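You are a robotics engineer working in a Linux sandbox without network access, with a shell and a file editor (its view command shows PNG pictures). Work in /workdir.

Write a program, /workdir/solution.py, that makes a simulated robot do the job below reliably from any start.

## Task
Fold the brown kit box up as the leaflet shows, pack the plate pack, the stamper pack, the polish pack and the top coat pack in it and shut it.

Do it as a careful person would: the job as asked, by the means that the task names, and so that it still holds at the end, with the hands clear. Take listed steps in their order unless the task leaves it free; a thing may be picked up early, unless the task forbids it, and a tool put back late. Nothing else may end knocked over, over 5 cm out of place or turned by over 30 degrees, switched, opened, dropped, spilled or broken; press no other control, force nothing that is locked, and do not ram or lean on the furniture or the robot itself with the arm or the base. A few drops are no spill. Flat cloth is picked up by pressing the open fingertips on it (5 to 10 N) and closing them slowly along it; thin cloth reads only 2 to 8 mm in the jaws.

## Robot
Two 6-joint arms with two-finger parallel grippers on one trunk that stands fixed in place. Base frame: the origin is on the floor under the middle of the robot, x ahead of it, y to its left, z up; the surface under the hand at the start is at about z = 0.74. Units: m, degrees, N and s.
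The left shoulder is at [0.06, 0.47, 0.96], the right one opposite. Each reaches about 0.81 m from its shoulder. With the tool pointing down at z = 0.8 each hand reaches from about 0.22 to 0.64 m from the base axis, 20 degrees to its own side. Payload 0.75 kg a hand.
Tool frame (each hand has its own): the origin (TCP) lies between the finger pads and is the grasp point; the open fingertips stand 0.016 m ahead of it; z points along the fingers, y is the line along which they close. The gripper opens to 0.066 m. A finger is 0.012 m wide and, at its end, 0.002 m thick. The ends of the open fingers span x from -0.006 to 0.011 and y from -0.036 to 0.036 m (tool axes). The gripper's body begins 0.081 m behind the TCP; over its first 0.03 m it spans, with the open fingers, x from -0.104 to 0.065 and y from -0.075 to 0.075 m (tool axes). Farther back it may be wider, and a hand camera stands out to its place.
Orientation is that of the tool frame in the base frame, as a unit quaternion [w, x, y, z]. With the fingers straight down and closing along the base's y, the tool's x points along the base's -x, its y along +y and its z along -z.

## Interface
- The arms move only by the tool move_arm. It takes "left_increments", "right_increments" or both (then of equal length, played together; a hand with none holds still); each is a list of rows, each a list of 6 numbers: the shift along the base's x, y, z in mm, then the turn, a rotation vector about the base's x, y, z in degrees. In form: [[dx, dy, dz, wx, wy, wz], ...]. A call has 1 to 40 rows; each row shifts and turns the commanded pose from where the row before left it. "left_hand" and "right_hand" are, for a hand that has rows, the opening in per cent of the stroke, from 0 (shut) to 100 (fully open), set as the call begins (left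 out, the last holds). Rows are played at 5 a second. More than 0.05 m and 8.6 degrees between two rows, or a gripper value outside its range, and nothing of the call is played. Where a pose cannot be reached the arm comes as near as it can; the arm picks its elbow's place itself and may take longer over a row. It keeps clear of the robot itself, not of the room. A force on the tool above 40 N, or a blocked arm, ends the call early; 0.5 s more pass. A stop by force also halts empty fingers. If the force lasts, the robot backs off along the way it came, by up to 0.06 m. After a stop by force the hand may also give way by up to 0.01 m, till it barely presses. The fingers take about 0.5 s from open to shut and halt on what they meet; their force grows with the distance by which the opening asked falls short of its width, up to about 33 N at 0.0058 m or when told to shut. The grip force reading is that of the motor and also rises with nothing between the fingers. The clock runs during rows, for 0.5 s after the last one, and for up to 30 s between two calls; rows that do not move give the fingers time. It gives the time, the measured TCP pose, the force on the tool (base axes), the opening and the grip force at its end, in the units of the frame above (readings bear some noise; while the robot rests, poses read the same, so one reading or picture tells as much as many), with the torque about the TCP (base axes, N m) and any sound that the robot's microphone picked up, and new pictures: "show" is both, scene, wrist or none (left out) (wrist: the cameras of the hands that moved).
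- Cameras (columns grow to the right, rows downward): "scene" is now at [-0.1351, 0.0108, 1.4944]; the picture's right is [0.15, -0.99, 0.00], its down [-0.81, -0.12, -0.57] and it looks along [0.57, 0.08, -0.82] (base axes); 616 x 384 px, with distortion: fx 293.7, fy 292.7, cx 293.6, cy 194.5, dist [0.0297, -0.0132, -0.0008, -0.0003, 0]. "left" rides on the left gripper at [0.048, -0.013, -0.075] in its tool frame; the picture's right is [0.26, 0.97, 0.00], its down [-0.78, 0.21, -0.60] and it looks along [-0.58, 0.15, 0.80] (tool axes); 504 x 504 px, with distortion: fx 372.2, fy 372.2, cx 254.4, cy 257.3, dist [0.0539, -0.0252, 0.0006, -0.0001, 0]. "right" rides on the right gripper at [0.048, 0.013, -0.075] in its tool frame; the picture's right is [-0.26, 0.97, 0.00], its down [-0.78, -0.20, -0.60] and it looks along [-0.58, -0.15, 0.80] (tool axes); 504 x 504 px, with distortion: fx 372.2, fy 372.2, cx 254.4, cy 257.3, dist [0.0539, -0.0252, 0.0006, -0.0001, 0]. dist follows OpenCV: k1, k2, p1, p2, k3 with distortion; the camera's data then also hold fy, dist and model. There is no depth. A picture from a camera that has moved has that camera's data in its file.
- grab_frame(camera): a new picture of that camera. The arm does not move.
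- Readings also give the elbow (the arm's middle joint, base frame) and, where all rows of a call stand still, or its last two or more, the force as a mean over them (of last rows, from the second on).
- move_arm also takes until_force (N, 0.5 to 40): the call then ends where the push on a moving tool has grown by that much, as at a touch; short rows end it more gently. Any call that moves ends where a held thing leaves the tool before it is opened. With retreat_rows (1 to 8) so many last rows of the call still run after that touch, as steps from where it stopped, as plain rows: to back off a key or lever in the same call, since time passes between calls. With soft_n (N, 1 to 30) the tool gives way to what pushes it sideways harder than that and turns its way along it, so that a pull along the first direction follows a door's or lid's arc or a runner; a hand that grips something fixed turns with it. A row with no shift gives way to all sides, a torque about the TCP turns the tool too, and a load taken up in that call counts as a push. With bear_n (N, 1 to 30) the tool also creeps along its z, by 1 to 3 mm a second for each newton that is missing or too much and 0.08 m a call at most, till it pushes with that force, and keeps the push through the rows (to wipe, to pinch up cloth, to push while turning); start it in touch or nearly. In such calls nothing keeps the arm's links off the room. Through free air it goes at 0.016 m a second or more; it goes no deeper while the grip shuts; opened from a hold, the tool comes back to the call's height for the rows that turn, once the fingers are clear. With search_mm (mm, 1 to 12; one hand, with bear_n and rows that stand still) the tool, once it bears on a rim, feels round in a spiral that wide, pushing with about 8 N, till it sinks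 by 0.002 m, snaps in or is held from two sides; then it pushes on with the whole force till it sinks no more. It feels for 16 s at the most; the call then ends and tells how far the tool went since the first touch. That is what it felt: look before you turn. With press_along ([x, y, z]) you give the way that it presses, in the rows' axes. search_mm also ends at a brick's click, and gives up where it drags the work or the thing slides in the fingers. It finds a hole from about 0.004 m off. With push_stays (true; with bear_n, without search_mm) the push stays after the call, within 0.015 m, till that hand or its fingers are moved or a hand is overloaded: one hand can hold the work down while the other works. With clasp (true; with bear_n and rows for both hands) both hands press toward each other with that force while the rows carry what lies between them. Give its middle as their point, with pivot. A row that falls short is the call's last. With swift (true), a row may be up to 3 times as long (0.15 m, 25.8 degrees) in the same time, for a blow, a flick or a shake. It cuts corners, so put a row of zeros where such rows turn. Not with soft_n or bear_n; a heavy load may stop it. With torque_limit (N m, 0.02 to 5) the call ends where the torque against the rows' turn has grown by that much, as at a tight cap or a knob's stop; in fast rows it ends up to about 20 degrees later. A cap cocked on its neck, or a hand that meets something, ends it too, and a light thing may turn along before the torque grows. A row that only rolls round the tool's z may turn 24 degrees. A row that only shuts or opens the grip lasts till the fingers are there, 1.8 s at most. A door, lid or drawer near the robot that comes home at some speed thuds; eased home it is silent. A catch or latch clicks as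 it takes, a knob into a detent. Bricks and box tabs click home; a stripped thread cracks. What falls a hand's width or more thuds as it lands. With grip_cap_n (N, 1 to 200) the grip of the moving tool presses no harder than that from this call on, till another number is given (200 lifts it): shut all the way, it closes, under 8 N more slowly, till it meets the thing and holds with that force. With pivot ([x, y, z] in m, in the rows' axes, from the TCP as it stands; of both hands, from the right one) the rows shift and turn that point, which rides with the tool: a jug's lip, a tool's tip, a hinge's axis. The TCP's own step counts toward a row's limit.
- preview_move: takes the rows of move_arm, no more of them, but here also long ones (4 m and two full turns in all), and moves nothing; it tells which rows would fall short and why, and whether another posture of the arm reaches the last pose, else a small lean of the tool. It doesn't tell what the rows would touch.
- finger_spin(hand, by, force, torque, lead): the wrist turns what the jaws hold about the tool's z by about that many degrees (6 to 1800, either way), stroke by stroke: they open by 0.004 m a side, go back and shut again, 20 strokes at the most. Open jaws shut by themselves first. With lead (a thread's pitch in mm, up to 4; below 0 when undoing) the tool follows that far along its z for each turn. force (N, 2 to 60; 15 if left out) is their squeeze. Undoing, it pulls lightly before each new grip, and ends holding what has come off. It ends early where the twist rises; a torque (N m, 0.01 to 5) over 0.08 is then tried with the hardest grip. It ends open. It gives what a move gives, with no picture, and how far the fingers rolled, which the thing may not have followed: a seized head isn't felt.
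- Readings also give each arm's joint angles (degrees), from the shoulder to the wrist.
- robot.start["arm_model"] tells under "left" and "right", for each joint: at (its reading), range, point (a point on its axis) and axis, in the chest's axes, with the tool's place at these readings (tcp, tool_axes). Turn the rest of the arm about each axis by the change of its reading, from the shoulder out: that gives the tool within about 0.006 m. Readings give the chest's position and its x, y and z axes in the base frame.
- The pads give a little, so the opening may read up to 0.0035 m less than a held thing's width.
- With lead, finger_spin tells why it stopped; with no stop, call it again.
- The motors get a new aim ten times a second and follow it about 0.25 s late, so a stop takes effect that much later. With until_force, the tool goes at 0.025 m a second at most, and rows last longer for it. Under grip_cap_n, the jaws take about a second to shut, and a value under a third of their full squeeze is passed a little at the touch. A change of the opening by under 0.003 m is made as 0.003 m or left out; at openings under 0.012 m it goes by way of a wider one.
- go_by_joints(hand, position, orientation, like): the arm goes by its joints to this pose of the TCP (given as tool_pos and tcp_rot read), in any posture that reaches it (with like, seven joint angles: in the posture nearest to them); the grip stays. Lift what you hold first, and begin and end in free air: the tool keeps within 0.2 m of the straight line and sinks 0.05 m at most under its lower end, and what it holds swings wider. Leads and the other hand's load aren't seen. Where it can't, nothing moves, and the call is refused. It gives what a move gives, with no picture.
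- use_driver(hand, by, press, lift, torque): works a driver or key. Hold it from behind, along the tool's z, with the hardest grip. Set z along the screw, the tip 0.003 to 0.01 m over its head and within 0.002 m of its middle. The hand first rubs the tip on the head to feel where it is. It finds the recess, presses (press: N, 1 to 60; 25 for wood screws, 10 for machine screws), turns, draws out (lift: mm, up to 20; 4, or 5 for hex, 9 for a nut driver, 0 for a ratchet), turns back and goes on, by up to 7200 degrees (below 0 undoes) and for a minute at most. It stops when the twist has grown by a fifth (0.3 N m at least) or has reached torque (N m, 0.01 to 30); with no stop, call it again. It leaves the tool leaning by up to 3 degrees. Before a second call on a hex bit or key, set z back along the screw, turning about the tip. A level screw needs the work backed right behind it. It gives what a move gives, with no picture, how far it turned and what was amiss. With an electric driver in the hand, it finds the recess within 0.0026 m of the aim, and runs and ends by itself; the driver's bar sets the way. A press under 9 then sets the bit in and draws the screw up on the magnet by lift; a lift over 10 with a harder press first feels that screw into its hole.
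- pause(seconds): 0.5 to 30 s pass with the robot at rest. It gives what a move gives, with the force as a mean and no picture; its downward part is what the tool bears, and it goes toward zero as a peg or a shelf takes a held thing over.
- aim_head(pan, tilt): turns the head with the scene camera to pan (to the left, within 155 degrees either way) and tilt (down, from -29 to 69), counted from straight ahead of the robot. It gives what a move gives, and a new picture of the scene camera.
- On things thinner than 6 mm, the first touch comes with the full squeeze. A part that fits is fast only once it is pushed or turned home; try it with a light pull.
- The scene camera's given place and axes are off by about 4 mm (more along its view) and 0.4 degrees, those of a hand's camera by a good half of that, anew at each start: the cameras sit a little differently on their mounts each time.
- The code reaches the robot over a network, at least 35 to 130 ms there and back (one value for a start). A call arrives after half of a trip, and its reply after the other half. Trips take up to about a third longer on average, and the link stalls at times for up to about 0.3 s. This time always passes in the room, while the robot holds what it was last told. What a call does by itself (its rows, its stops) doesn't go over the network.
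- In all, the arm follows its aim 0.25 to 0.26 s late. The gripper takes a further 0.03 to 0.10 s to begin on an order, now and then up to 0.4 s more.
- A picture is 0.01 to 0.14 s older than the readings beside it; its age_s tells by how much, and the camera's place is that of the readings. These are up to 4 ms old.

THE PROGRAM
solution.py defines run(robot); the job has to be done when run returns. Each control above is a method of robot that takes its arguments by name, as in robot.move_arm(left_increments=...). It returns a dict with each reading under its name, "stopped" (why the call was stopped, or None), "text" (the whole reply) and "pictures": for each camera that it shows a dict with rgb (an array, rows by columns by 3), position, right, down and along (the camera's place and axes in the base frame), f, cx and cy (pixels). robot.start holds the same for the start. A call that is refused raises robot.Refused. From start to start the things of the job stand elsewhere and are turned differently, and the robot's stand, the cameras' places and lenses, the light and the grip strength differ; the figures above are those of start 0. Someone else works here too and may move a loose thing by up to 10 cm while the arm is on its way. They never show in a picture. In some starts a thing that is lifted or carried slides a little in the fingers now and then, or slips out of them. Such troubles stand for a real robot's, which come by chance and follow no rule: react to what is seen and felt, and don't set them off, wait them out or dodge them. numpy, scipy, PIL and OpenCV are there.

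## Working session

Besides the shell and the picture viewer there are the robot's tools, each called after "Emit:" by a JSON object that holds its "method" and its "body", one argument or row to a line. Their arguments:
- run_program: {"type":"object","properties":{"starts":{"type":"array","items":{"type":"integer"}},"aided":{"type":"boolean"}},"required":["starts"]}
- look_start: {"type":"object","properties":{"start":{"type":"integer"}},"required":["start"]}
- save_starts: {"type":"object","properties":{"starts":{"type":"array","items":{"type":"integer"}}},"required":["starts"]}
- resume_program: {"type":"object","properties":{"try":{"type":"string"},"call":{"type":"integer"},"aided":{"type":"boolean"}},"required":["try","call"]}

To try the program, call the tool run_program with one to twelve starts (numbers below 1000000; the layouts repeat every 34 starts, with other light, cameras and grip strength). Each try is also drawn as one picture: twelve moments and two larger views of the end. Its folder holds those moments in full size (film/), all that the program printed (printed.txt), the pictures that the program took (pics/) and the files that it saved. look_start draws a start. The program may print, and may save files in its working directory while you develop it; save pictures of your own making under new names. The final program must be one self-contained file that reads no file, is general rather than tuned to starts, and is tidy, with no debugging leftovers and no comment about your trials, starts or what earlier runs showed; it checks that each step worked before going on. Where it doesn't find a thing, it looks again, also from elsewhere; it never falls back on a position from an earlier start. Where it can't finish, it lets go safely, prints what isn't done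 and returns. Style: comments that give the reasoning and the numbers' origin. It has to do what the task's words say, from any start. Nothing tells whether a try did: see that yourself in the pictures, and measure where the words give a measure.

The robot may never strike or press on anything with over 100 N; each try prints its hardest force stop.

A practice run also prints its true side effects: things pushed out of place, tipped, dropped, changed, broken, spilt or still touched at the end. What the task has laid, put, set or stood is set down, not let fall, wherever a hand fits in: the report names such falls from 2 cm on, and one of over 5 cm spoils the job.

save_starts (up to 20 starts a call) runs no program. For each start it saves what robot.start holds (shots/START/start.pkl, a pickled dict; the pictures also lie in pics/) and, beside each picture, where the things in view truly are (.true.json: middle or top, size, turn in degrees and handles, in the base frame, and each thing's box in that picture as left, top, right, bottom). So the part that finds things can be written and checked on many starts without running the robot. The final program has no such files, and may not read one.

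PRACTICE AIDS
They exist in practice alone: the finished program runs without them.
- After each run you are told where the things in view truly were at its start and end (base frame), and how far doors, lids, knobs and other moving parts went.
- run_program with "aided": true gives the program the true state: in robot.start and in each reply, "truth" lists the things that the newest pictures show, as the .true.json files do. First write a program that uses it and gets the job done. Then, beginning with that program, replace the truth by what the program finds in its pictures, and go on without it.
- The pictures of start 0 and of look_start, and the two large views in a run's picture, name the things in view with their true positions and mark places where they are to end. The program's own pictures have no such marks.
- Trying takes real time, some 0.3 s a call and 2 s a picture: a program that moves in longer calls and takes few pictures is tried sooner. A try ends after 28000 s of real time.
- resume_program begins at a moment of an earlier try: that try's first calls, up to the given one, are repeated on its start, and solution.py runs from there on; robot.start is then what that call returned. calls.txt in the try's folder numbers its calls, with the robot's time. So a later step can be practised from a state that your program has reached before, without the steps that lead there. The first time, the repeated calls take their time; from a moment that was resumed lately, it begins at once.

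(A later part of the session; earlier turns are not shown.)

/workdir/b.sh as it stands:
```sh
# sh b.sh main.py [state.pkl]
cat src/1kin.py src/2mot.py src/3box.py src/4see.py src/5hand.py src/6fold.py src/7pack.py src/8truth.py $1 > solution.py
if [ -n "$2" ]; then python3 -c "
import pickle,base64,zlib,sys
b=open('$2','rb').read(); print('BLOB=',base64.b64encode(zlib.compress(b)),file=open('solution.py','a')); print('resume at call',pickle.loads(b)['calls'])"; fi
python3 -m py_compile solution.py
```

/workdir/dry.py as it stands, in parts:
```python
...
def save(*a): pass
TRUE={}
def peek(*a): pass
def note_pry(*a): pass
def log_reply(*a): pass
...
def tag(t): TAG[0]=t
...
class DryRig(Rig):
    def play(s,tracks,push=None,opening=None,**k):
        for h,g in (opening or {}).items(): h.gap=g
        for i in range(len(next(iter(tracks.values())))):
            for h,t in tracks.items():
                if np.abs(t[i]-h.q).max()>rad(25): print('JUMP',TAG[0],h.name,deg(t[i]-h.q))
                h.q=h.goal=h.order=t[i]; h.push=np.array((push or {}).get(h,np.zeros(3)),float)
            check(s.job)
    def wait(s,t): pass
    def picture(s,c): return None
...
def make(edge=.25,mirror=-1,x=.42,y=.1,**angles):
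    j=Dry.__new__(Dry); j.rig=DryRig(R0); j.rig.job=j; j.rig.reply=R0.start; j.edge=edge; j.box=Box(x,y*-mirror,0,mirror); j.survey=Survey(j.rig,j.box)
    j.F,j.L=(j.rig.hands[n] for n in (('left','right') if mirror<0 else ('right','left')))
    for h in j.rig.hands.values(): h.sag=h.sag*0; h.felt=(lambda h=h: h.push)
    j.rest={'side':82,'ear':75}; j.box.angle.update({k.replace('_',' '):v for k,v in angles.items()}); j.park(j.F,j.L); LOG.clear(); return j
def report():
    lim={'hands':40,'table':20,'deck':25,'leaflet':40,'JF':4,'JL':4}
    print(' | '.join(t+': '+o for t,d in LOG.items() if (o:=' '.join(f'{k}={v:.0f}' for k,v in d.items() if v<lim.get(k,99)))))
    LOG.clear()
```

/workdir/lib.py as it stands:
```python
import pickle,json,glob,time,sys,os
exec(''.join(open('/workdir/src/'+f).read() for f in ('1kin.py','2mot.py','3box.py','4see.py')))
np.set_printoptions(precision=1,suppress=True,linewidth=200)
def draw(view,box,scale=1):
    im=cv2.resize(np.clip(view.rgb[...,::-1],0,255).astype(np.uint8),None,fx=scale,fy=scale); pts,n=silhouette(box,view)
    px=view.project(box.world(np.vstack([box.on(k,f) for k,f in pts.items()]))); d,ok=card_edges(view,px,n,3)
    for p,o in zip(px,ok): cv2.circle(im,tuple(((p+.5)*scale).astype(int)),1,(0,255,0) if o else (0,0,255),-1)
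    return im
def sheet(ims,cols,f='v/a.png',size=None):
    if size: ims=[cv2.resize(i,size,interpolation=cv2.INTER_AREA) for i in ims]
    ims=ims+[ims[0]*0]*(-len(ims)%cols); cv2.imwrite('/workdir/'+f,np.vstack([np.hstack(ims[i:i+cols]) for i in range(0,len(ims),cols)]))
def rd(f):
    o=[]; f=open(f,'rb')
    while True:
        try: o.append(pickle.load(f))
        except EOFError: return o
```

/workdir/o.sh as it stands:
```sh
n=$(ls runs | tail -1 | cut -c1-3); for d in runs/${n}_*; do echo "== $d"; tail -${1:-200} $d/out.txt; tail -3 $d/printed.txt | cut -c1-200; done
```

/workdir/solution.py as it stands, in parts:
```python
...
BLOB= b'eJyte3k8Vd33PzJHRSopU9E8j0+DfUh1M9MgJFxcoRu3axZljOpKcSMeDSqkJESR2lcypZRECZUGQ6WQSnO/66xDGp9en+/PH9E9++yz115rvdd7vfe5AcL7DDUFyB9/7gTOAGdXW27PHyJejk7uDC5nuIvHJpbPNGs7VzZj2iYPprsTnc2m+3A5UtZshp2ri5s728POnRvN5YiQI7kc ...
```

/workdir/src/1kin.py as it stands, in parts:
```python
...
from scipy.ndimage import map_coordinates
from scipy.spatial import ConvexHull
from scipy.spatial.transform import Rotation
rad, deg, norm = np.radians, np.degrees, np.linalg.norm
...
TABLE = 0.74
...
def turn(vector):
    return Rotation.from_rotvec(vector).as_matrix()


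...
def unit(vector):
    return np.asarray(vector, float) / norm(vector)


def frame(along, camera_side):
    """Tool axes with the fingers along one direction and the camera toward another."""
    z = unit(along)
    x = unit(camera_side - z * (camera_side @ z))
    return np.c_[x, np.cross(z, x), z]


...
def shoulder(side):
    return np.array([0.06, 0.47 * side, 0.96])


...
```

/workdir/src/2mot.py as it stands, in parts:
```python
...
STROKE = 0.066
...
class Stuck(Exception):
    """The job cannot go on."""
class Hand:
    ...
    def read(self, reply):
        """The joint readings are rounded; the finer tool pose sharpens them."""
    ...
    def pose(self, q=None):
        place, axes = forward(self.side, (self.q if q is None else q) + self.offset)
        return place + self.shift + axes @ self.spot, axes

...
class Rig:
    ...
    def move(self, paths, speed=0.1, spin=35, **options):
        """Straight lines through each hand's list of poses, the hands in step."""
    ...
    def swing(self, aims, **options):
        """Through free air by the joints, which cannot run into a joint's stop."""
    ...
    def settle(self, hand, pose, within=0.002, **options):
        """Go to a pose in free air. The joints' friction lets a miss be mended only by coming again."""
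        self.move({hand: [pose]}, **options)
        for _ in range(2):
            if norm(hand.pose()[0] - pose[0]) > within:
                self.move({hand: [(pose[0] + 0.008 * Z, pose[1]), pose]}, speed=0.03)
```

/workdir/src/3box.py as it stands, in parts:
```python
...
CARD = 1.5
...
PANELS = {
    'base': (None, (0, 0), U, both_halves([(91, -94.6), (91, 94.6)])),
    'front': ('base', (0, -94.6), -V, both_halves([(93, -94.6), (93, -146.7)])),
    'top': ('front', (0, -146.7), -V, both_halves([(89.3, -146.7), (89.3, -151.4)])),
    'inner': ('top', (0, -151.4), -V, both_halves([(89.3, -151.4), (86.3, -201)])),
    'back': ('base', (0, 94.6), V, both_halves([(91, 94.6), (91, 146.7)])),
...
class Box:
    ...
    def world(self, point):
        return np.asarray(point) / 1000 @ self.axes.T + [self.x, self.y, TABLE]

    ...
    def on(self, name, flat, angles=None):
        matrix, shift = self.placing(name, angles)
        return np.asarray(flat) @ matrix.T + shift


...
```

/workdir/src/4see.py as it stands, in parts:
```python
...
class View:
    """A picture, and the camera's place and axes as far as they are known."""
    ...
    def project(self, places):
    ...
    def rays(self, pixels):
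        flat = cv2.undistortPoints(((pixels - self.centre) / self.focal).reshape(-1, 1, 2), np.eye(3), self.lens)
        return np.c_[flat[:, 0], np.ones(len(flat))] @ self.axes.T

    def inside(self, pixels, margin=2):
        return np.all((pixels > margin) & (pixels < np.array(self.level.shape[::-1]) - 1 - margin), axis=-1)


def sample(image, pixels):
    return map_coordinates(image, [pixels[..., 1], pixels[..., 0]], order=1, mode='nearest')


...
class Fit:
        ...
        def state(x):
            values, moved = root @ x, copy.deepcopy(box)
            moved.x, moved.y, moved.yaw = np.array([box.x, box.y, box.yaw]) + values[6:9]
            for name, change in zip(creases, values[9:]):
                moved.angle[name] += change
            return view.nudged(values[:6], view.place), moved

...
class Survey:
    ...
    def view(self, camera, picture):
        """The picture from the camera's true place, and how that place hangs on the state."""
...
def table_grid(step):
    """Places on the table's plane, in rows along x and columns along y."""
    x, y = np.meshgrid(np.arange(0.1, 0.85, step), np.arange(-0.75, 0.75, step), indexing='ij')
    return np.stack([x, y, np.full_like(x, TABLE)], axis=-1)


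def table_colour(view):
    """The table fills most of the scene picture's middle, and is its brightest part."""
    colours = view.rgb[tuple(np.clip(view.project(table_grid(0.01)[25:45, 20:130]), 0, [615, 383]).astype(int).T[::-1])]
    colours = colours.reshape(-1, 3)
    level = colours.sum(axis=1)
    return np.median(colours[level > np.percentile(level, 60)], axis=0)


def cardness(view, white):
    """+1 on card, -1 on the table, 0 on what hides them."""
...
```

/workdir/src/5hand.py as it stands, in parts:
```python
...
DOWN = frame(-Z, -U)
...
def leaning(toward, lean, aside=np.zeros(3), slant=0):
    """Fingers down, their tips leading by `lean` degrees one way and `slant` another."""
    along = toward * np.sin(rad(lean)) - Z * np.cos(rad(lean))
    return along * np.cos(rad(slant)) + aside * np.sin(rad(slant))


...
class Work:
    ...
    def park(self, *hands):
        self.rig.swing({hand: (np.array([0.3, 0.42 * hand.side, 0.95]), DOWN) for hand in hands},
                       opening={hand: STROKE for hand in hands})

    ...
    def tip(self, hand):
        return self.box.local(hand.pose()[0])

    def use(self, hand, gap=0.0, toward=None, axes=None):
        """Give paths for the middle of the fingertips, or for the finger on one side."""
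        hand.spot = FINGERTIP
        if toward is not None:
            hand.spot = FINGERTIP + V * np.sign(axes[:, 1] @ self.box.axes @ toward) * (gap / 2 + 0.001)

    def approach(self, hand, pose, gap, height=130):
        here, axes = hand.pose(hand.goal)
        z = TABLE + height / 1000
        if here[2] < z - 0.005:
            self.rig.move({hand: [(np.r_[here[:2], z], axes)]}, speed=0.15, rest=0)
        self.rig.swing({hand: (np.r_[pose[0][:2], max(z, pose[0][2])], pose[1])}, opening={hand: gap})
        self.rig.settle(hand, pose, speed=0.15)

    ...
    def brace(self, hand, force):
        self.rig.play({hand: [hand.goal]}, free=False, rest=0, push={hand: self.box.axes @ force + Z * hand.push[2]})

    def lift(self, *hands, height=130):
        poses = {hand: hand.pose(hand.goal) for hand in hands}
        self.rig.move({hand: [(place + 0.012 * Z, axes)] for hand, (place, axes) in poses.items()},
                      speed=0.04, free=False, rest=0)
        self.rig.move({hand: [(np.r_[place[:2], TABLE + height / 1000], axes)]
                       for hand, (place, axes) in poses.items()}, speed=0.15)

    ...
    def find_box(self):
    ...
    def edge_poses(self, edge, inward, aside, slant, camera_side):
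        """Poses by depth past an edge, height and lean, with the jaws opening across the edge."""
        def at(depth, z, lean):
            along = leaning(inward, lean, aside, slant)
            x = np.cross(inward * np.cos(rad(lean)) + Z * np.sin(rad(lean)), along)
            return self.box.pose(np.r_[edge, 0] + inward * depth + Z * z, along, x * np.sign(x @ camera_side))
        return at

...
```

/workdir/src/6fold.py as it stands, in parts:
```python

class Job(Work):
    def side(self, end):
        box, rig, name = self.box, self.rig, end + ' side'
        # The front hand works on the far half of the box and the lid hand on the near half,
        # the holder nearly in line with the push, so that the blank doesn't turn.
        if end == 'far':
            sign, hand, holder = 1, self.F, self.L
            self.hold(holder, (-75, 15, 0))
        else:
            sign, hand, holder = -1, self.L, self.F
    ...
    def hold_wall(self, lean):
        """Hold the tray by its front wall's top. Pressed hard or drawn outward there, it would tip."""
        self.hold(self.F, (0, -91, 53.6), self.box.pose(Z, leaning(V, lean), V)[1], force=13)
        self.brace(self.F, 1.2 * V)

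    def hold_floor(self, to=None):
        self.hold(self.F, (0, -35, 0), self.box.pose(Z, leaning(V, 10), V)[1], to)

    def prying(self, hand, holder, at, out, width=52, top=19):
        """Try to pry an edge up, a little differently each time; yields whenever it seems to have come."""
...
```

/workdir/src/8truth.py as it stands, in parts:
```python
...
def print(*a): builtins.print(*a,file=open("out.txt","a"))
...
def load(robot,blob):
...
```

```bash
cd /workdir && cat >> src/4see.py <<'E'
# The packs: length, width and height in mm, and the hue of their print in degrees.
PACKS = {'plate': ((125, 55, 18), 303), 'stamper': ((60, 32, 26), 212),
         'polish': ((70, 28, 26), 163), 'top coat': ((70, 28, 26), 0)}


def pack_corners(name, x, y, yaw):
    unit_box = np.array([(a, b, c) for c in (0, 1) for a, b in ((-0.5, -0.5), (0.5, -0.5), (0.5, 0.5), (-0.5, 0.5))])
    return unit_box * PACKS[name][0] / 1000 @ turn(Z * yaw).T + [x, y, TABLE]


def pack_pixels(view, white, name):
    """The largest patch of the pack's hue that lies over the table."""
    red, green, blue = np.moveaxis(np.log(view.rgb / white), -1, 0)
    colour = (red - green + 1.155j * ((red + green) / 2 - blue)) * np.exp(-1j * rad(PACKS[name][1]))
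    mask = (np.abs(colour) > 0.3) & (np.abs(np.angle(colour)) < rad(24)) & (view.level > 0.16 * white.mean())
    mask = cv2.morphologyEx(mask.astype(np.uint8), cv2.MORPH_OPEN, np.ones((2, 2)))
    # The white lettering splits the patch, so pieces a few pixels apart count as one.
    count, labels = cv2.connectedComponents(cv2.dilate(mask, np.ones((7, 7))))
    best = np.zeros((0, 2))
    for label in range(1, count):
        pixels = np.argwhere((labels == label) & (mask > 0))[:, ::-1] - 0.5
        ray = view.rays(pixels.mean(axis=0))[0]
        x, y, _ = view.place + ray * (TABLE + 0.012 - view.place[2]) / ray[2]
        if ray[2] < 0 and 0.15 < x < 0.85 and abs(y) < 0.75 and len(pixels) > len(best):
            best = pixels
    return best


def find_pack(view, white, name):
    """The x, y and yaw at which the pack's outline matches its patch, and the misfit in mm; or None."""
    pixels = pack_pixels(view, white, name)
    if len(pixels) < 25:
        return None
    ways = np.array([np.cos(rad(np.arange(0, 360, 10))), np.sin(rad(np.arange(0, 360, 10)))])
    extent = (pixels @ ways).max(axis=0)
    ray = view.rays(pixels.mean(axis=0))[0]
    far = (TABLE + 0.012 - view.place[2]) / ray[2]

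    def misses(state):
        """Blur makes the patch a little larger or smaller all round; the last unknown is by how much."""
        return np.r_[(view.project(pack_corners(name, *state[:3])) @ ways).max(axis=0) + state[3] - extent, state[3]]

    fit = min((least_squares(misses, [*(view.place + ray * far)[:2], yaw, 0], x_scale=[0.002, 0.002, 0.1, 1])
               for yaw in rad([0, 60, 120])), key=lambda result: result.cost)
    return fit.x[:3], 1000 * far / view.focal[0] * np.sqrt(np.mean(fit.fun ** 2))


E
sed -i 's/^from scipy.spatial import ConvexHull/from scipy.optimize import least_squares\nfrom scipy.spatial import ConvexHull/' src/1kin.py
cat > t7.py <<'E'
from lib import *
E={}
for s in range(34):
    st=pickle.load(open(f'shots/{s}/start.pkl','rb')); sv=View(st['pictures']['scene']); white=table_colour(sv)
    T={t['name']:t for t in json.load(open(f'shots/{s}/pics/000_scene.true.json'))['things']}
    for n in PACKS:
        t0=time.time(); r=find_pack(sv,white,n); dt=time.time()-t0; t=T.get(n+' pack')
        if r is None or t is None: print(s,n,r,t and t['centre']); continue
        e=np.r_[(r[0][:2]-t['centre'][:2])*1000,(deg(r[0][2])-t['yaw']+90)%180-90,r[1]]
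        E.setdefault(n,[]).append(e)
        if norm(e[:2])>20 or abs(e[2])>8 or e[3]>2.5: print(s,n,e)
for n,e in E.items(): print(n,len(e),np.median(e,0),np.percentile(np.abs(e),80,0))
print(dt)
E
python3 t7.py
```

```text
1 top coat [-21.8  -2.6  -3.9   4. ]
3 stamper [ 17.6 -16.1   2.    2.1]
6 polish [ -1.5 -29.5  41.    6.6]
11 stamper [  6.4  20.2 -16.9   2.7]
14 stamper [ 6.7 -4.3  1.6  3.7]
18 top coat [-3.3 -6.1  6.8  2.7]
25 polish [ 2.7 -5.8  3.4  2.5]
26 stamper [ -0.8 -10.8  -5.8   3.7]
33 top coat [-14.3  21.9 -57.4   5.2]
plate 34 [ 0.7 -0.6 -0.1  1.4] [8.7 7.4 1.2 1.7]
stamper 34 [ 0.1 -0.6  0.5  1.4] [7.9 7.1 2.7 1.7]
polish 34 [ 0.5 -2.6  0.6  1.6] [7.3 7.2 3.3 2.1]
top coat 34 [ 0.  -2.5  0.3  1.6] [9.7 7.7 3.1 2. ]
0.02271580696105957
```

```bash
cd /workdir && cat > t8.py <<'E'
from lib import *
rows=[]
for s in range(34):
    st=pickle.load(open(f'shots/{s}/start.pkl','rb')); sv=View(st['pictures']['scene']); white=table_colour(sv)
    T={t['name']:t for t in json.load(open(f'shots/{s}/pics/000_scene.true.json'))['things']}
    g=table_grid(.004); px=sv.project(g); tb=(sample(cardness(sv,white),px)<-.5)&sv.inside(px)
    tb=cv2.morphologyEx(tb.astype(np.uint8),cv2.MORPH_OPEN,np.ones((7,7)))>0
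    row=tb[55:85].any(0); ys=g[0,:,1][row]
    o=f'{s} y {ys.min():.2f} {ys.max():.2f} '
    for n in PACKS:
        t=T[n+' pack']; c=np.array(t['centre']); side=np.sign(c[1]); d=c-shoulder(side); r=norm(d[:2]); rel=abs((t['yaw']-deg(np.arctan2(d[1],d[0]))+90)%180-90)
        rows.append((*c[:2],r,rel))
        if r>.56: o+=f' {n} r{r:.2f} rel{rel:.0f}'
    print(o,end=' | ')
rows=np.array(rows); print(); print((np.abs(rows[:,1])>.5).mean(),(np.abs(rows[:,1])>.42).mean(),rows[:,2].min())
E
python3 t8.py
```

```text
0 y -0.75 0.75  | 1 y -0.64 0.74  top coat r0.60 rel1 | 2 y -0.70 0.70  | 3 y -0.72 0.70  | 4 y -0.75 0.65  stamper r0.58 rel23 | 5 y -0.75 0.70  | 6 y -0.65 0.75  polish r0.62 rel84 | 7 y -0.75 0.75  | 8 y -0.65 0.75  | 9 y -0.74 0.64  | 10 y -0.75 0.65  | 11 y -0.69 0.70  stamper r0.63 rel82 | 12 y -0.75 0.75  | 13 y -0.60 0.75  | 14 y -0.69 0.71  stamper r0.63 rel72 | 15 y -0.70 0.71  | 16 y -0.64 0.74  top coat r0.58 rel29 | 17 y -0.75 0.71  | 18 y -0.75 0.75  | 19 y -0.65 0.75  | 20 y -0.75 0.65  stamper r0.62 rel49 | 21 y -0.75 0.75  | 22 y -0.75 0.65  | 23 y -0.75 0.75  | 24 y -0.65 0.75  | 25 y -0.75 0.64  | 26 y -0.66 0.75  | 27 y -0.75 0.64  top coat r0.57 rel70 | 28 y -0.65 0.75  | 29 y -0.69 0.71  top coat r0.57 rel12 | 30 y -0.66 0.75  | 31 y -0.75 0.69  | 32 y -0.71 0.68  | 33 y -0.69 0.62  top coat r0.60 rel47 | 
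0.0661764705882353 0.2867647058823529 0.20718349355100663
```

```bash
cd /workdir && cp src/7pack.py src/old7pack.py && cat > src/7pack.py <<'E'
    # ------------------------------------------------------------ packs
    def spot_pack(self, name, hand=None):
        """The pack's x, y and yaw if a camera has the whole of it in view, else None."""
        camera = hand.name if hand else 'scene'
        found = find_pack(self.survey.view(camera, self.rig.picture(camera))[0], self.white, name)
        note_pack(self, camera, name, found)  #D
        return found[0] if found and found[1] < (2.5 if hand else 3.5) else None

    def locate(self, name):
        """Look for a pack from the head, then with each hand's camera over its half of the table."""
        where = self.spot_pack(name)
        if where is None:
            self.park(self.F, self.L)
            where = self.spot_pack(name)
        for hand in (self.F, self.L):
            for x, y in ((0.3, 0.5), (0.48, 0.5), (0.48, 0.25), (0.3, 0.25), (0.36, 0.08)):
                if where is None:
                    axes = turn(V * rad(-25)) @ DOWN
                    self.rig.swing({hand: (np.array([x, y * hand.side, 1.0]), axes)}, rest=2)
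                    where = self.spot_pack(name, hand)
                    if where is not None or y < 0.1:
                        self.park(hand)
        if where is None:
            raise Stuck('the %s pack is not in sight' % name)
        return where

    def over(self, hand, where, height, back=0):
        """The fingertips so many mm over a pack's place and back toward the camera's side, closing across the pack."""
        place, lengthwise = np.r_[where[:2], TABLE + height / 1000], turn(Z * where[2]) @ U
        away = (place - shoulder(hand.side)) * [1, 1, 0]
        lengthwise *= -np.sign(lengthwise @ away)
        place = place + lengthwise * back / 1000
        # Pointing straight down, the tool reaches 0.57 m from the shoulder; beyond that it has to lean.
        lean = np.arcsin(np.clip((norm((place - shoulder(hand.side))[:2]) - 0.565) / 0.216, 0, 0.7))
        return place, frame(leaning(unit(away), deg(lean)), lengthwise)

    def pick(self, hand, name, where):
        """Grip a pack; False if it is gone or the fingers miss it."""
        rig, (_, width, height) = self.rig, PACKS[name][0]
        self.use(hand)
        self.approach(hand, self.over(hand, where, 110, 70), STROKE)
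        where = self.spot_pack(name, hand)
        if where is None:
            return False
        # A last look from close by, in case somebody has moved it meanwhile.
        self.approach(hand, self.over(hand, where, 65, 25), STROKE, height=65)
        closer = self.spot_pack(name, hand)
        if closer is None or norm(closer[:2] - where[:2]) > 0.015:
            return False
        closer[2] = where[2]
        rig.settle(hand, self.over(hand, closer, height + 12), opening={hand: min(STROKE, width / 1000 + 0.024)})
        rig.move({hand: [self.over(hand, closer, height - 14)]}, speed=0.05, free=False)
        rig.play({hand: [hand.goal]}, free=False, opening={hand: 0}, rest=7, grip_cap_n=GRIP)
        print('    gripped', round(hand.gap * 1000, 1), self.rig.reply[hand.name + '_finger_force'], self.tip(hand)[2].round(1))  #D
        return self.holds(hand, name)

    def holds(self, hand, name):
        return abs(hand.gap * 1000 - PACKS[name][0][1]) < 7

    def carry(self, name, where, goal):
        """Move a pack to the place that `goal` gives once it is in the hand; False if it was missed or lost."""
        rig, (_, width, height) = self.rig, PACKS[name][0]
        hand = rig.hands['left' if where[1] > 0 else 'right']
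        done = self.pick(hand, name, where)
        if done:
            # The pack travels low, its underside 2 cm over the box's walls.
            self.lift(hand, height=height + 58)
            where, floor = goal()
            rig.settle(hand, self.over(hand, where, height + 58), speed=0.12, spin=50)
            done = self.holds(hand, name)
        if done:
            rig.move({hand: [self.over(hand, where, floor + height - 17)]}, speed=0.05, free=False, rest=2)
        rig.play({hand: [hand.goal]}, free=False, opening={hand: min(STROKE, width / 1000 + 0.008)}, rest=2, grip_cap_n=200)
        self.lift(hand)
        self.park(hand)
        return done

    def set_aside(self, name, where):
        """Stand a pack by the table's end on its own side, out of the way of box and hands."""
        others = [self.locate(other) for other in PACKS if other != name]
        spots = [np.array([x, np.sign(where[1]) * ASIDE, 0]) for x in np.arange(max(0.33, self.edge + 0.09), 0.6, 0.02)]
        spot = max(spots, key=lambda spot: min(0.14, *(norm((spot - other)[:2]) for other in others)))
        self.carry(name, where, lambda: (spot, 0))

    def clear_table(self):
        for name in PACKS:
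            for _ in range(5):
                where = self.locate(name)
                if np.abs(pack_corners(name, *where)[:, 1]).min() > ASIDE - 0.06:
                    break
                self.set_aside(name, where)

    def berth(self, name):
        """Where a pack goes in the box, and the height of the floor there."""
        self.find_box()
        u, y, yaw = BERTHS[name]
        return np.r_[self.box.world((u, y * self.box.mirror, 0))[:2], self.box.yaw + rad(yaw)], CARD

    def pack(self):
        self.hold_floor((max(0.36, self.edge + 0.085), 0.0))
        self.lift(self.F)
        self.park(self.F, self.L)
        for name in PACKS:
            self.carry(name, self.locate(name), lambda: self.berth(name))
            peek(self, 'packed %s %s' % (name, true_pack(self, name)))  #D

    # ------------------------------------------------------------ shutting
    def on_lid(self, back, lid, along, lean):
        """A fingertip on the lid's outer face, so many mm from its crease."""
        point = self.box.on('lid', (0, 146.7 + along, -1), {'back': back, 'lid': lid})
        return self.edge_poses((0, 94.6), -V, U, 0, -U)(94.6 - point[1], point[2], lean)

    def shut1(self):
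        F, L, box, rig = self.F, self.L, self.box, self.rig
        tag('shut'); self.moving = list(PANELS)  #D
        self.hold_wall(25)
        for _ in self.prying(L, F, self.edge_poses((0, 329.5), -V, U, 0, -U), V):
            peek(self, 'pried')
            for step in ((9, 0, 179, 38), (14, 0, 174, 56)):
                rig.move({L: [self.on_lid(*step)]}, speed=0.04, spin=20, free=False, push={L: 0.5 * L.push})
                peek(self, 'at %s' % (step,))  #D
            self.brace(F, 0 * V)
            for step in ((20, 0, 166, 68), (30, 0, 162, 68), (45, 2, 162, 68)):
                rig.move({L: [self.on_lid(*step)]}, speed=0.07, free=False)
                peek(self, 'at %s' % (step,))  #D
            return

    def shut2(self):
        F, L, box, rig = self.F, self.L, self.box, self.rig
        for step in ((60, 5, 163, 68), (75, 8, 164, 68), (88, 12, 165, 68), (90, 22, 165, 68), (90, 32, 165, 68), (90, 32, 90, 68), (90, 44, 80, 60), (90, 55, 80, 52)):
            rig.move({L: [self.on_lid(*step)]}, speed=0.07, free=False)
            peek(self, 'at %s' % (step,))  #D

    def shut3(self):
        F, L, box, rig = self.F, self.L, self.box, self.rig
        rig.move({F: [(F.pose(F.goal)[0] + 0.012 * Z, F.pose(F.goal)[1]), (box.world((0, -160, 90)), F.pose(F.goal)[1])]}, speed=0.05, free=False)
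        for step in ((88, 65, 80, 45), (87, 75, 80, 35), (87, 82, 80, 30), (88, 88, 80, 22), (90, 92, 80, 18), (91, 95, 80, 15)):
            rig.move({L: [self.on_lid(*step)]}, speed=0.03, free=False)
            peek(self, 'at %s' % (step,))  #D
        save(self, 'down')  #D
        self.lift(L)
        peek(self, 'let go')  #D
        rig.wait(10)
        peek(self, 'later')  #D

E
python3 - <<'E'
import re
s=open('/workdir/src/6fold.py').read()
s=s.replace("\nclass Job(Work):","""GRIP = 9        # N on a pack, which is a light carton
ASIDE = 0.54    # m to the side, past the reach of the flat blank and of the fingers at its ends
# Each pack's place in the box: mm ahead of its middle, mm to the robot's left, and its turn.
BERTHS = {'plate': (0, -35, 0), 'stamper': (-47, 36, 90), 'polish': (47, 36, 90), 'top coat': (0, 36, 90)}


class Job(Work):""",1)
open('/workdir/src/6fold.py','w').write(s)
s=open('/workdir/src/5hand.py').read()
s=s.replace("np.array([0.3, 0.42 * hand.side, 0.95])","np.array([0.27, 0.52 * hand.side, 0.99])")
open('/workdir/src/5hand.py','w').write(s)
E
cat >> src/8truth.py <<'E'
def true_pack(job,name):
    t=TRUE.get(name+' pack'); b=TRUE.get('brown kit box')
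    if not t: return ''
    return f"{(np.array(t['centre'])-b['centre'])*1000} yaw {t['yaw']:.0f} t{t['tilt']}"
def note_pack(job,camera,name,found):
    t=TRUE.get(name+' pack')
    if found is None: print('   ',job.rig.calls,camera,name,'none')
    elif camera!='scene' or found[1]>2.5: print('   ',job.rig.calls,camera,name,found[0][:2]*1000,round(deg(found[0][2])),'mis %.1f'%found[1],*([np.r_[(found[0][:2]-t['centre'][:2])*1000,(deg(found[0][2])-t['yaw']+90)%180-90]] if t else []))
E
cat > src/9b.py <<'E'
def run(robot):
    job=load(robot,BLOB); rig=job.rig; F,L=job.F,job.L; box=job.box
    job.park(L); job.pack(); save(job,'packed')
    job.shut1(); save(job,'lifted'); job.shut2(); save(job,'up'); job.shut3()
E
cat > t5.py <<'E'
from dry import *
for edge in (.2,.32):
  for mirror in (-1,1):
    job=make(edge,mirror,max(.36,edge+.085),0,far_side=90,near_side=90,front=90,top=90,inner=90,far_front_ear=90,near_front_ear=90,far_back_ear=90,near_back_ear=90,far_wing=92,near_wing=92,flap=98)
    job.pry=lambda *a:True
    try:
        for n in PACKS:
            tag(n); h=job.rig.hands['left' if n in('polish','top coat') else 'right']; job.use(h); job.moving=['back','lid']
            job.approach(h,job.over(h,np.array([.4,.54*h.side,0]),80),PACKS[n][0][1]/1000+.008); w,_=job.berth(n)
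            job.rig.settle(h,job.over(h,w,80)); job.rig.move({h:[job.over(h,w,PACKS[n][0][2]-14)]}); job.lift(h); job.park(h)
        job.shut1(); job.shut2(); job.shut3()
    except Stuck as e: print(e)
    report()
E
sed -i 's/^def note_pry(\*a): pass/def note_pry(*a): pass\ndef note_pack(*a): pass/' dry.py; python3 t5.py; sh b.sh src/9b.py runs/059_start16/wings.pkl
```

```text
plate: L:far back ear=12 | stamper: L:near side=5 | polish: F:far side=7
plate: F:top=1 F:inner=1 F:front=6 F:far front ear=10 | stamper: F:near side=5 | polish: L:far side=7
plate: L:far back ear=12 | stamper: L:near side=2 | polish: F:far side=10
plate: F:top=1 F:inner=1 F:front=6 F:far front ear=10 | stamper: F:near side=2 | polish: L:far side=10
resume at call 665
```

```bash
cd /workdir && sed -i "s/^BERTHS = .*/BERTHS = {'plate': (0, -32, 0), 'stamper': (-46, 38, 90), 'polish': (46, 38, 90), 'top coat': (0, 38, 90)}/" src/6fold.py && sh b.sh src/9b.py runs/059_start16/wings.pkl
```

```text
resume at call 665
```

Emit:
{"method": "resume_program", "body": {
  "try": "059_start16",
  "call": 665,
  "aided": true
}}

```text
start 16: the program ran to its end; ended at 1171 s after 175 calls; force stops 0; side effects: kit box lid is still touched; picture: runs/062_start16/film.png
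truly, at the start (base frame, m): brown kit box middle [0.387, 0.099, 0.741], turned 175.0 degrees; plate pack middle [0.609, -0.363, 0.749], turned -63.0 degrees; brown kit box inside top [0.387, 0.098, 0.742], turned 175.0 degrees; stamper pack middle [0.349, -0.435, 0.753], turned 3.0 degrees; polish pack middle [0.396, 0.381, 0.753], turned 74.0 degrees; top coat pack middle [0.642, 0.427, 0.753], turned -33.0 degrees; brown kit box lid middle [0.366, -0.138, 0.741], turned to 0.0 degrees (shut 90.0, open 0.0); brown kit box left lid wing middle [0.474, -0.151, 0.741], turned to 0.0 degrees (shut 90.0, open 0.0); brown kit box lid flap middle [0.356, -0.25, 0.741], turned to 0.0 degrees (shut 90.0, open 0.0); brown kit box right lid wing middle [0.258, -0.132, 0.741], turned to 0.0 degrees (shut 90.0, open 0.0); brown kit box back wall middle [0.376, -0.021, 0.741], turned to -0.0 degrees (shut 90.0, open 0.0); brown kit box front wall middle [0.398, 0.219, 0.741], turned to -0.0 degrees (shut 90.0, open 0.0); brown kit box wall top middle [0.4, 0.248, 0.741], turned to -0.0 degrees (shut 90.0, open 0.0); brown kit box left back ear middle [0.493, -0.031, 0.741], turned to 0.0 degrees (shut 90.0, open 0.0); brown kit box right front ear middle [0.282, 0.23, 0.741], turned to -0.0 degrees (shut 90.0, open 0.0); brown kit box inner wall middle [0.403, 0.275, 0.741], turned to -0.0 degrees (shut 90.0, open 0.0)
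truly, at the end (base frame, m): brown kit box middle [0.352, 0.008, 0.741], turned 179.0 degrees; plate pack middle [0.64, -0.442, 0.749], turned -63.0 degrees; stamper pack middle [0.307, 0.046, 0.755], turned 90.0 degrees; top coat pack middle [0.351, 0.045, 0.755], turned -92.0 degrees; brown kit box lid flap middle [0.352, 0.072, 0.869], turned to 98.0 degrees (shut 90.0, open 0.0); brown kit box lid middle [0.352, -0.014, 0.841], turned to 63.3 degrees (shut 90.0, open 0.0); brown kit box wall top middle [0.353, 0.101, 0.793], turned to 87.2 degrees (shut 90.0, open 0.0); brown kit box left lid wing middle [0.438, 0.0, 0.825], turned to 92.7 degrees (shut 90.0, open 0.0); brown kit box inner wall middle [0.353, 0.098, 0.768], turned to 92.0 degrees (shut 90.0, open 0.0); brown kit box right lid wing middle [0.264, 0.001, 0.825], turned to 89.9 degrees (shut 90.0, open 0.0); brown kit box right side middle [0.261, 0.009, 0.767], turned to 89.5 degrees (shut 90.0, open 0.0)
truly, parts that move: brown kit box lid turns from 90 (shut) to 0 (open) degrees: 0 at the start, -2.6 to 91.5 on the way, 63.3 at the end; brown kit box left lid wing turns from 90 (shut) to 0 (open) degrees: 0 at the start, 0 to 92.9 on the way, 92.7 at the end; brown kit box lid flap turns from 90 (shut) to 0 (open) degrees: 0 at the start, 0 to 100.5 on the way, 98 at the end; brown kit box right lid wing turns from 90 (shut) to 0 (open) degrees: 0 at the start, 0 to 89.9 on the way, 89.9 at the end; brown kit box back wall turns from 90 (shut) to 0 (open) degrees: -0 at the start, -0 to 90.5 on the way, 90.5 at the end; brown kit box front wall turns from 90 (shut) to 0 (open) degrees: -0 at the start, -0 to -0 on the way, -0 at the end; brown kit box wall top turns from 90 (shut) to 0 (open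) degrees: -0 at the start, -0 to 87.2 on the way, 87.2 at the end; brown kit box left back ear turns from 90 (shut) to 0 (open) degrees: 0 at the start, 0 to 93.2 on the way, 93.2 at the end
```

```bash
cd /workdir && sh o.sh
```

```text
== runs/062_start16
673 947s found 0.76 front=93/90? top=94/87 inner=96/92 back=0/2 lid=0/-2 flap=99 fs=92/89 ffe=85/90? fbe=89/93? fw=94/93 ns=87/89 nfe=91/90? nbe=87/94 nw=80/90 | 366 5 -1 / 352 5 -1
    681 right plate [ 617.9 -366. ] 116 mis 0.6 [ 8.9 -3.  -0.6]
    686 right plate [ 647.  -443.3] 116 mis 0.6 [ 7.  -1.3 -0.8]
691 972s packed plate [ 290. -450.    8.] yaw -63 t0  | 366 5 -1 / 350 8 0
    695 right stamper [ 359.3 -434.6] 3 mis 0.4 [10.3  0.4 -0.4]
    699 right stamper [ 358.8 -434.6] 3 mis 0.3 [ 9.8  0.4 -0.4]
    gripped 31.3 5.8 11.0
705 988s found 0.87 front=94/90? | 364 8 -1 / 350 8 0
714 1008s packed stamper [-43.  37.  14.] yaw 91 t0 
    719 left polish [411.  381.8] 74 mis 0.3 [15.   0.8 -0.2]
    724 left polish [410.2 381.6] 74 mis 0.2 [14.2  0.6 -0.1]
    gripped 27.4 7.3 11.6
730 1029s found 0.84 ffe=87/90? fw=96/93
737 1047s packed polish [44. 41. 14.] yaw -90 t0 
    742 left top coat [660.1 426.9] -34 mis 0.2 [18.1 -0.1 -0.5]
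    745 left top coat [660.6 427.5] 147 mis 0.2 [18.6  0.5 -0.5]
    gripped 27.8 7.2 6.0
751 1064s found 0.80 
758 1080s packed top coat [-1. 36. 14.] yaw -91 t0 
759 1082s SAVE packed 
   pry -4.8,0.2 -3.4,0.1 -3.0,0.1 -1.9,0.2 -1.9,0.3 -1.8,0.4 -1.9,0.6 -1.9,0.7 -1.8,1.5 -2.1,2.2
   pry -2.1,0.6 -2.0,0.3
   pry -1.6,15.9
792 1122s pried back=0/6 flap=97/99 | 366 9 -1 / 351 6 -1
794 1124s at (9, 0, 179, 38) back=0/10
796 1126s at (14, 0, 174, 56) back=0/15
799 1128s at (20, 0, 166, 68) back=0/20 | 366 9 -1 / 351 7 -1
801 1129s at (30, 0, 162, 68) back=0/30 lid=0
803 1131s at (45, 2, 162, 68) back=0/44 lid=0/2
804 1132s SAVE lifted 
806 1134s at (60, 5, 163, 68) back=0/60 lid=0/4
808 1136s at (75, 8, 164, 68) back=0/74 lid=0/8
810 1138s at (88, 12, 165, 68) back=0/90?
812 1139s at (90, 22, 165, 68) lid=0/21
814 1141s at (90, 32, 165, 68) lid=0/32
816 1143s at (90, 32, 90, 68) 
818 1144s at (90, 44, 80, 60) lid=0/44
820 1145s at (90, 55, 80, 52) lid=0/56
821 1146s SAVE up 
824 1150s at (88, 65, 80, 45) lid=0/62
826 1152s at (87, 75, 80, 35) lid=0/71
828 1153s at (87, 82, 80, 30) lid=0/79
830 1154s at (88, 88, 80, 22) lid=0/86
832 1156s at (90, 92, 80, 18) lid=0/92
834 1157s at (91, 95, 80, 15) 
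835 1158s SAVE down 
838 1160s let go lid=0/64 | 366 9 -1 / 352 8 -1
840 1171s later 
```

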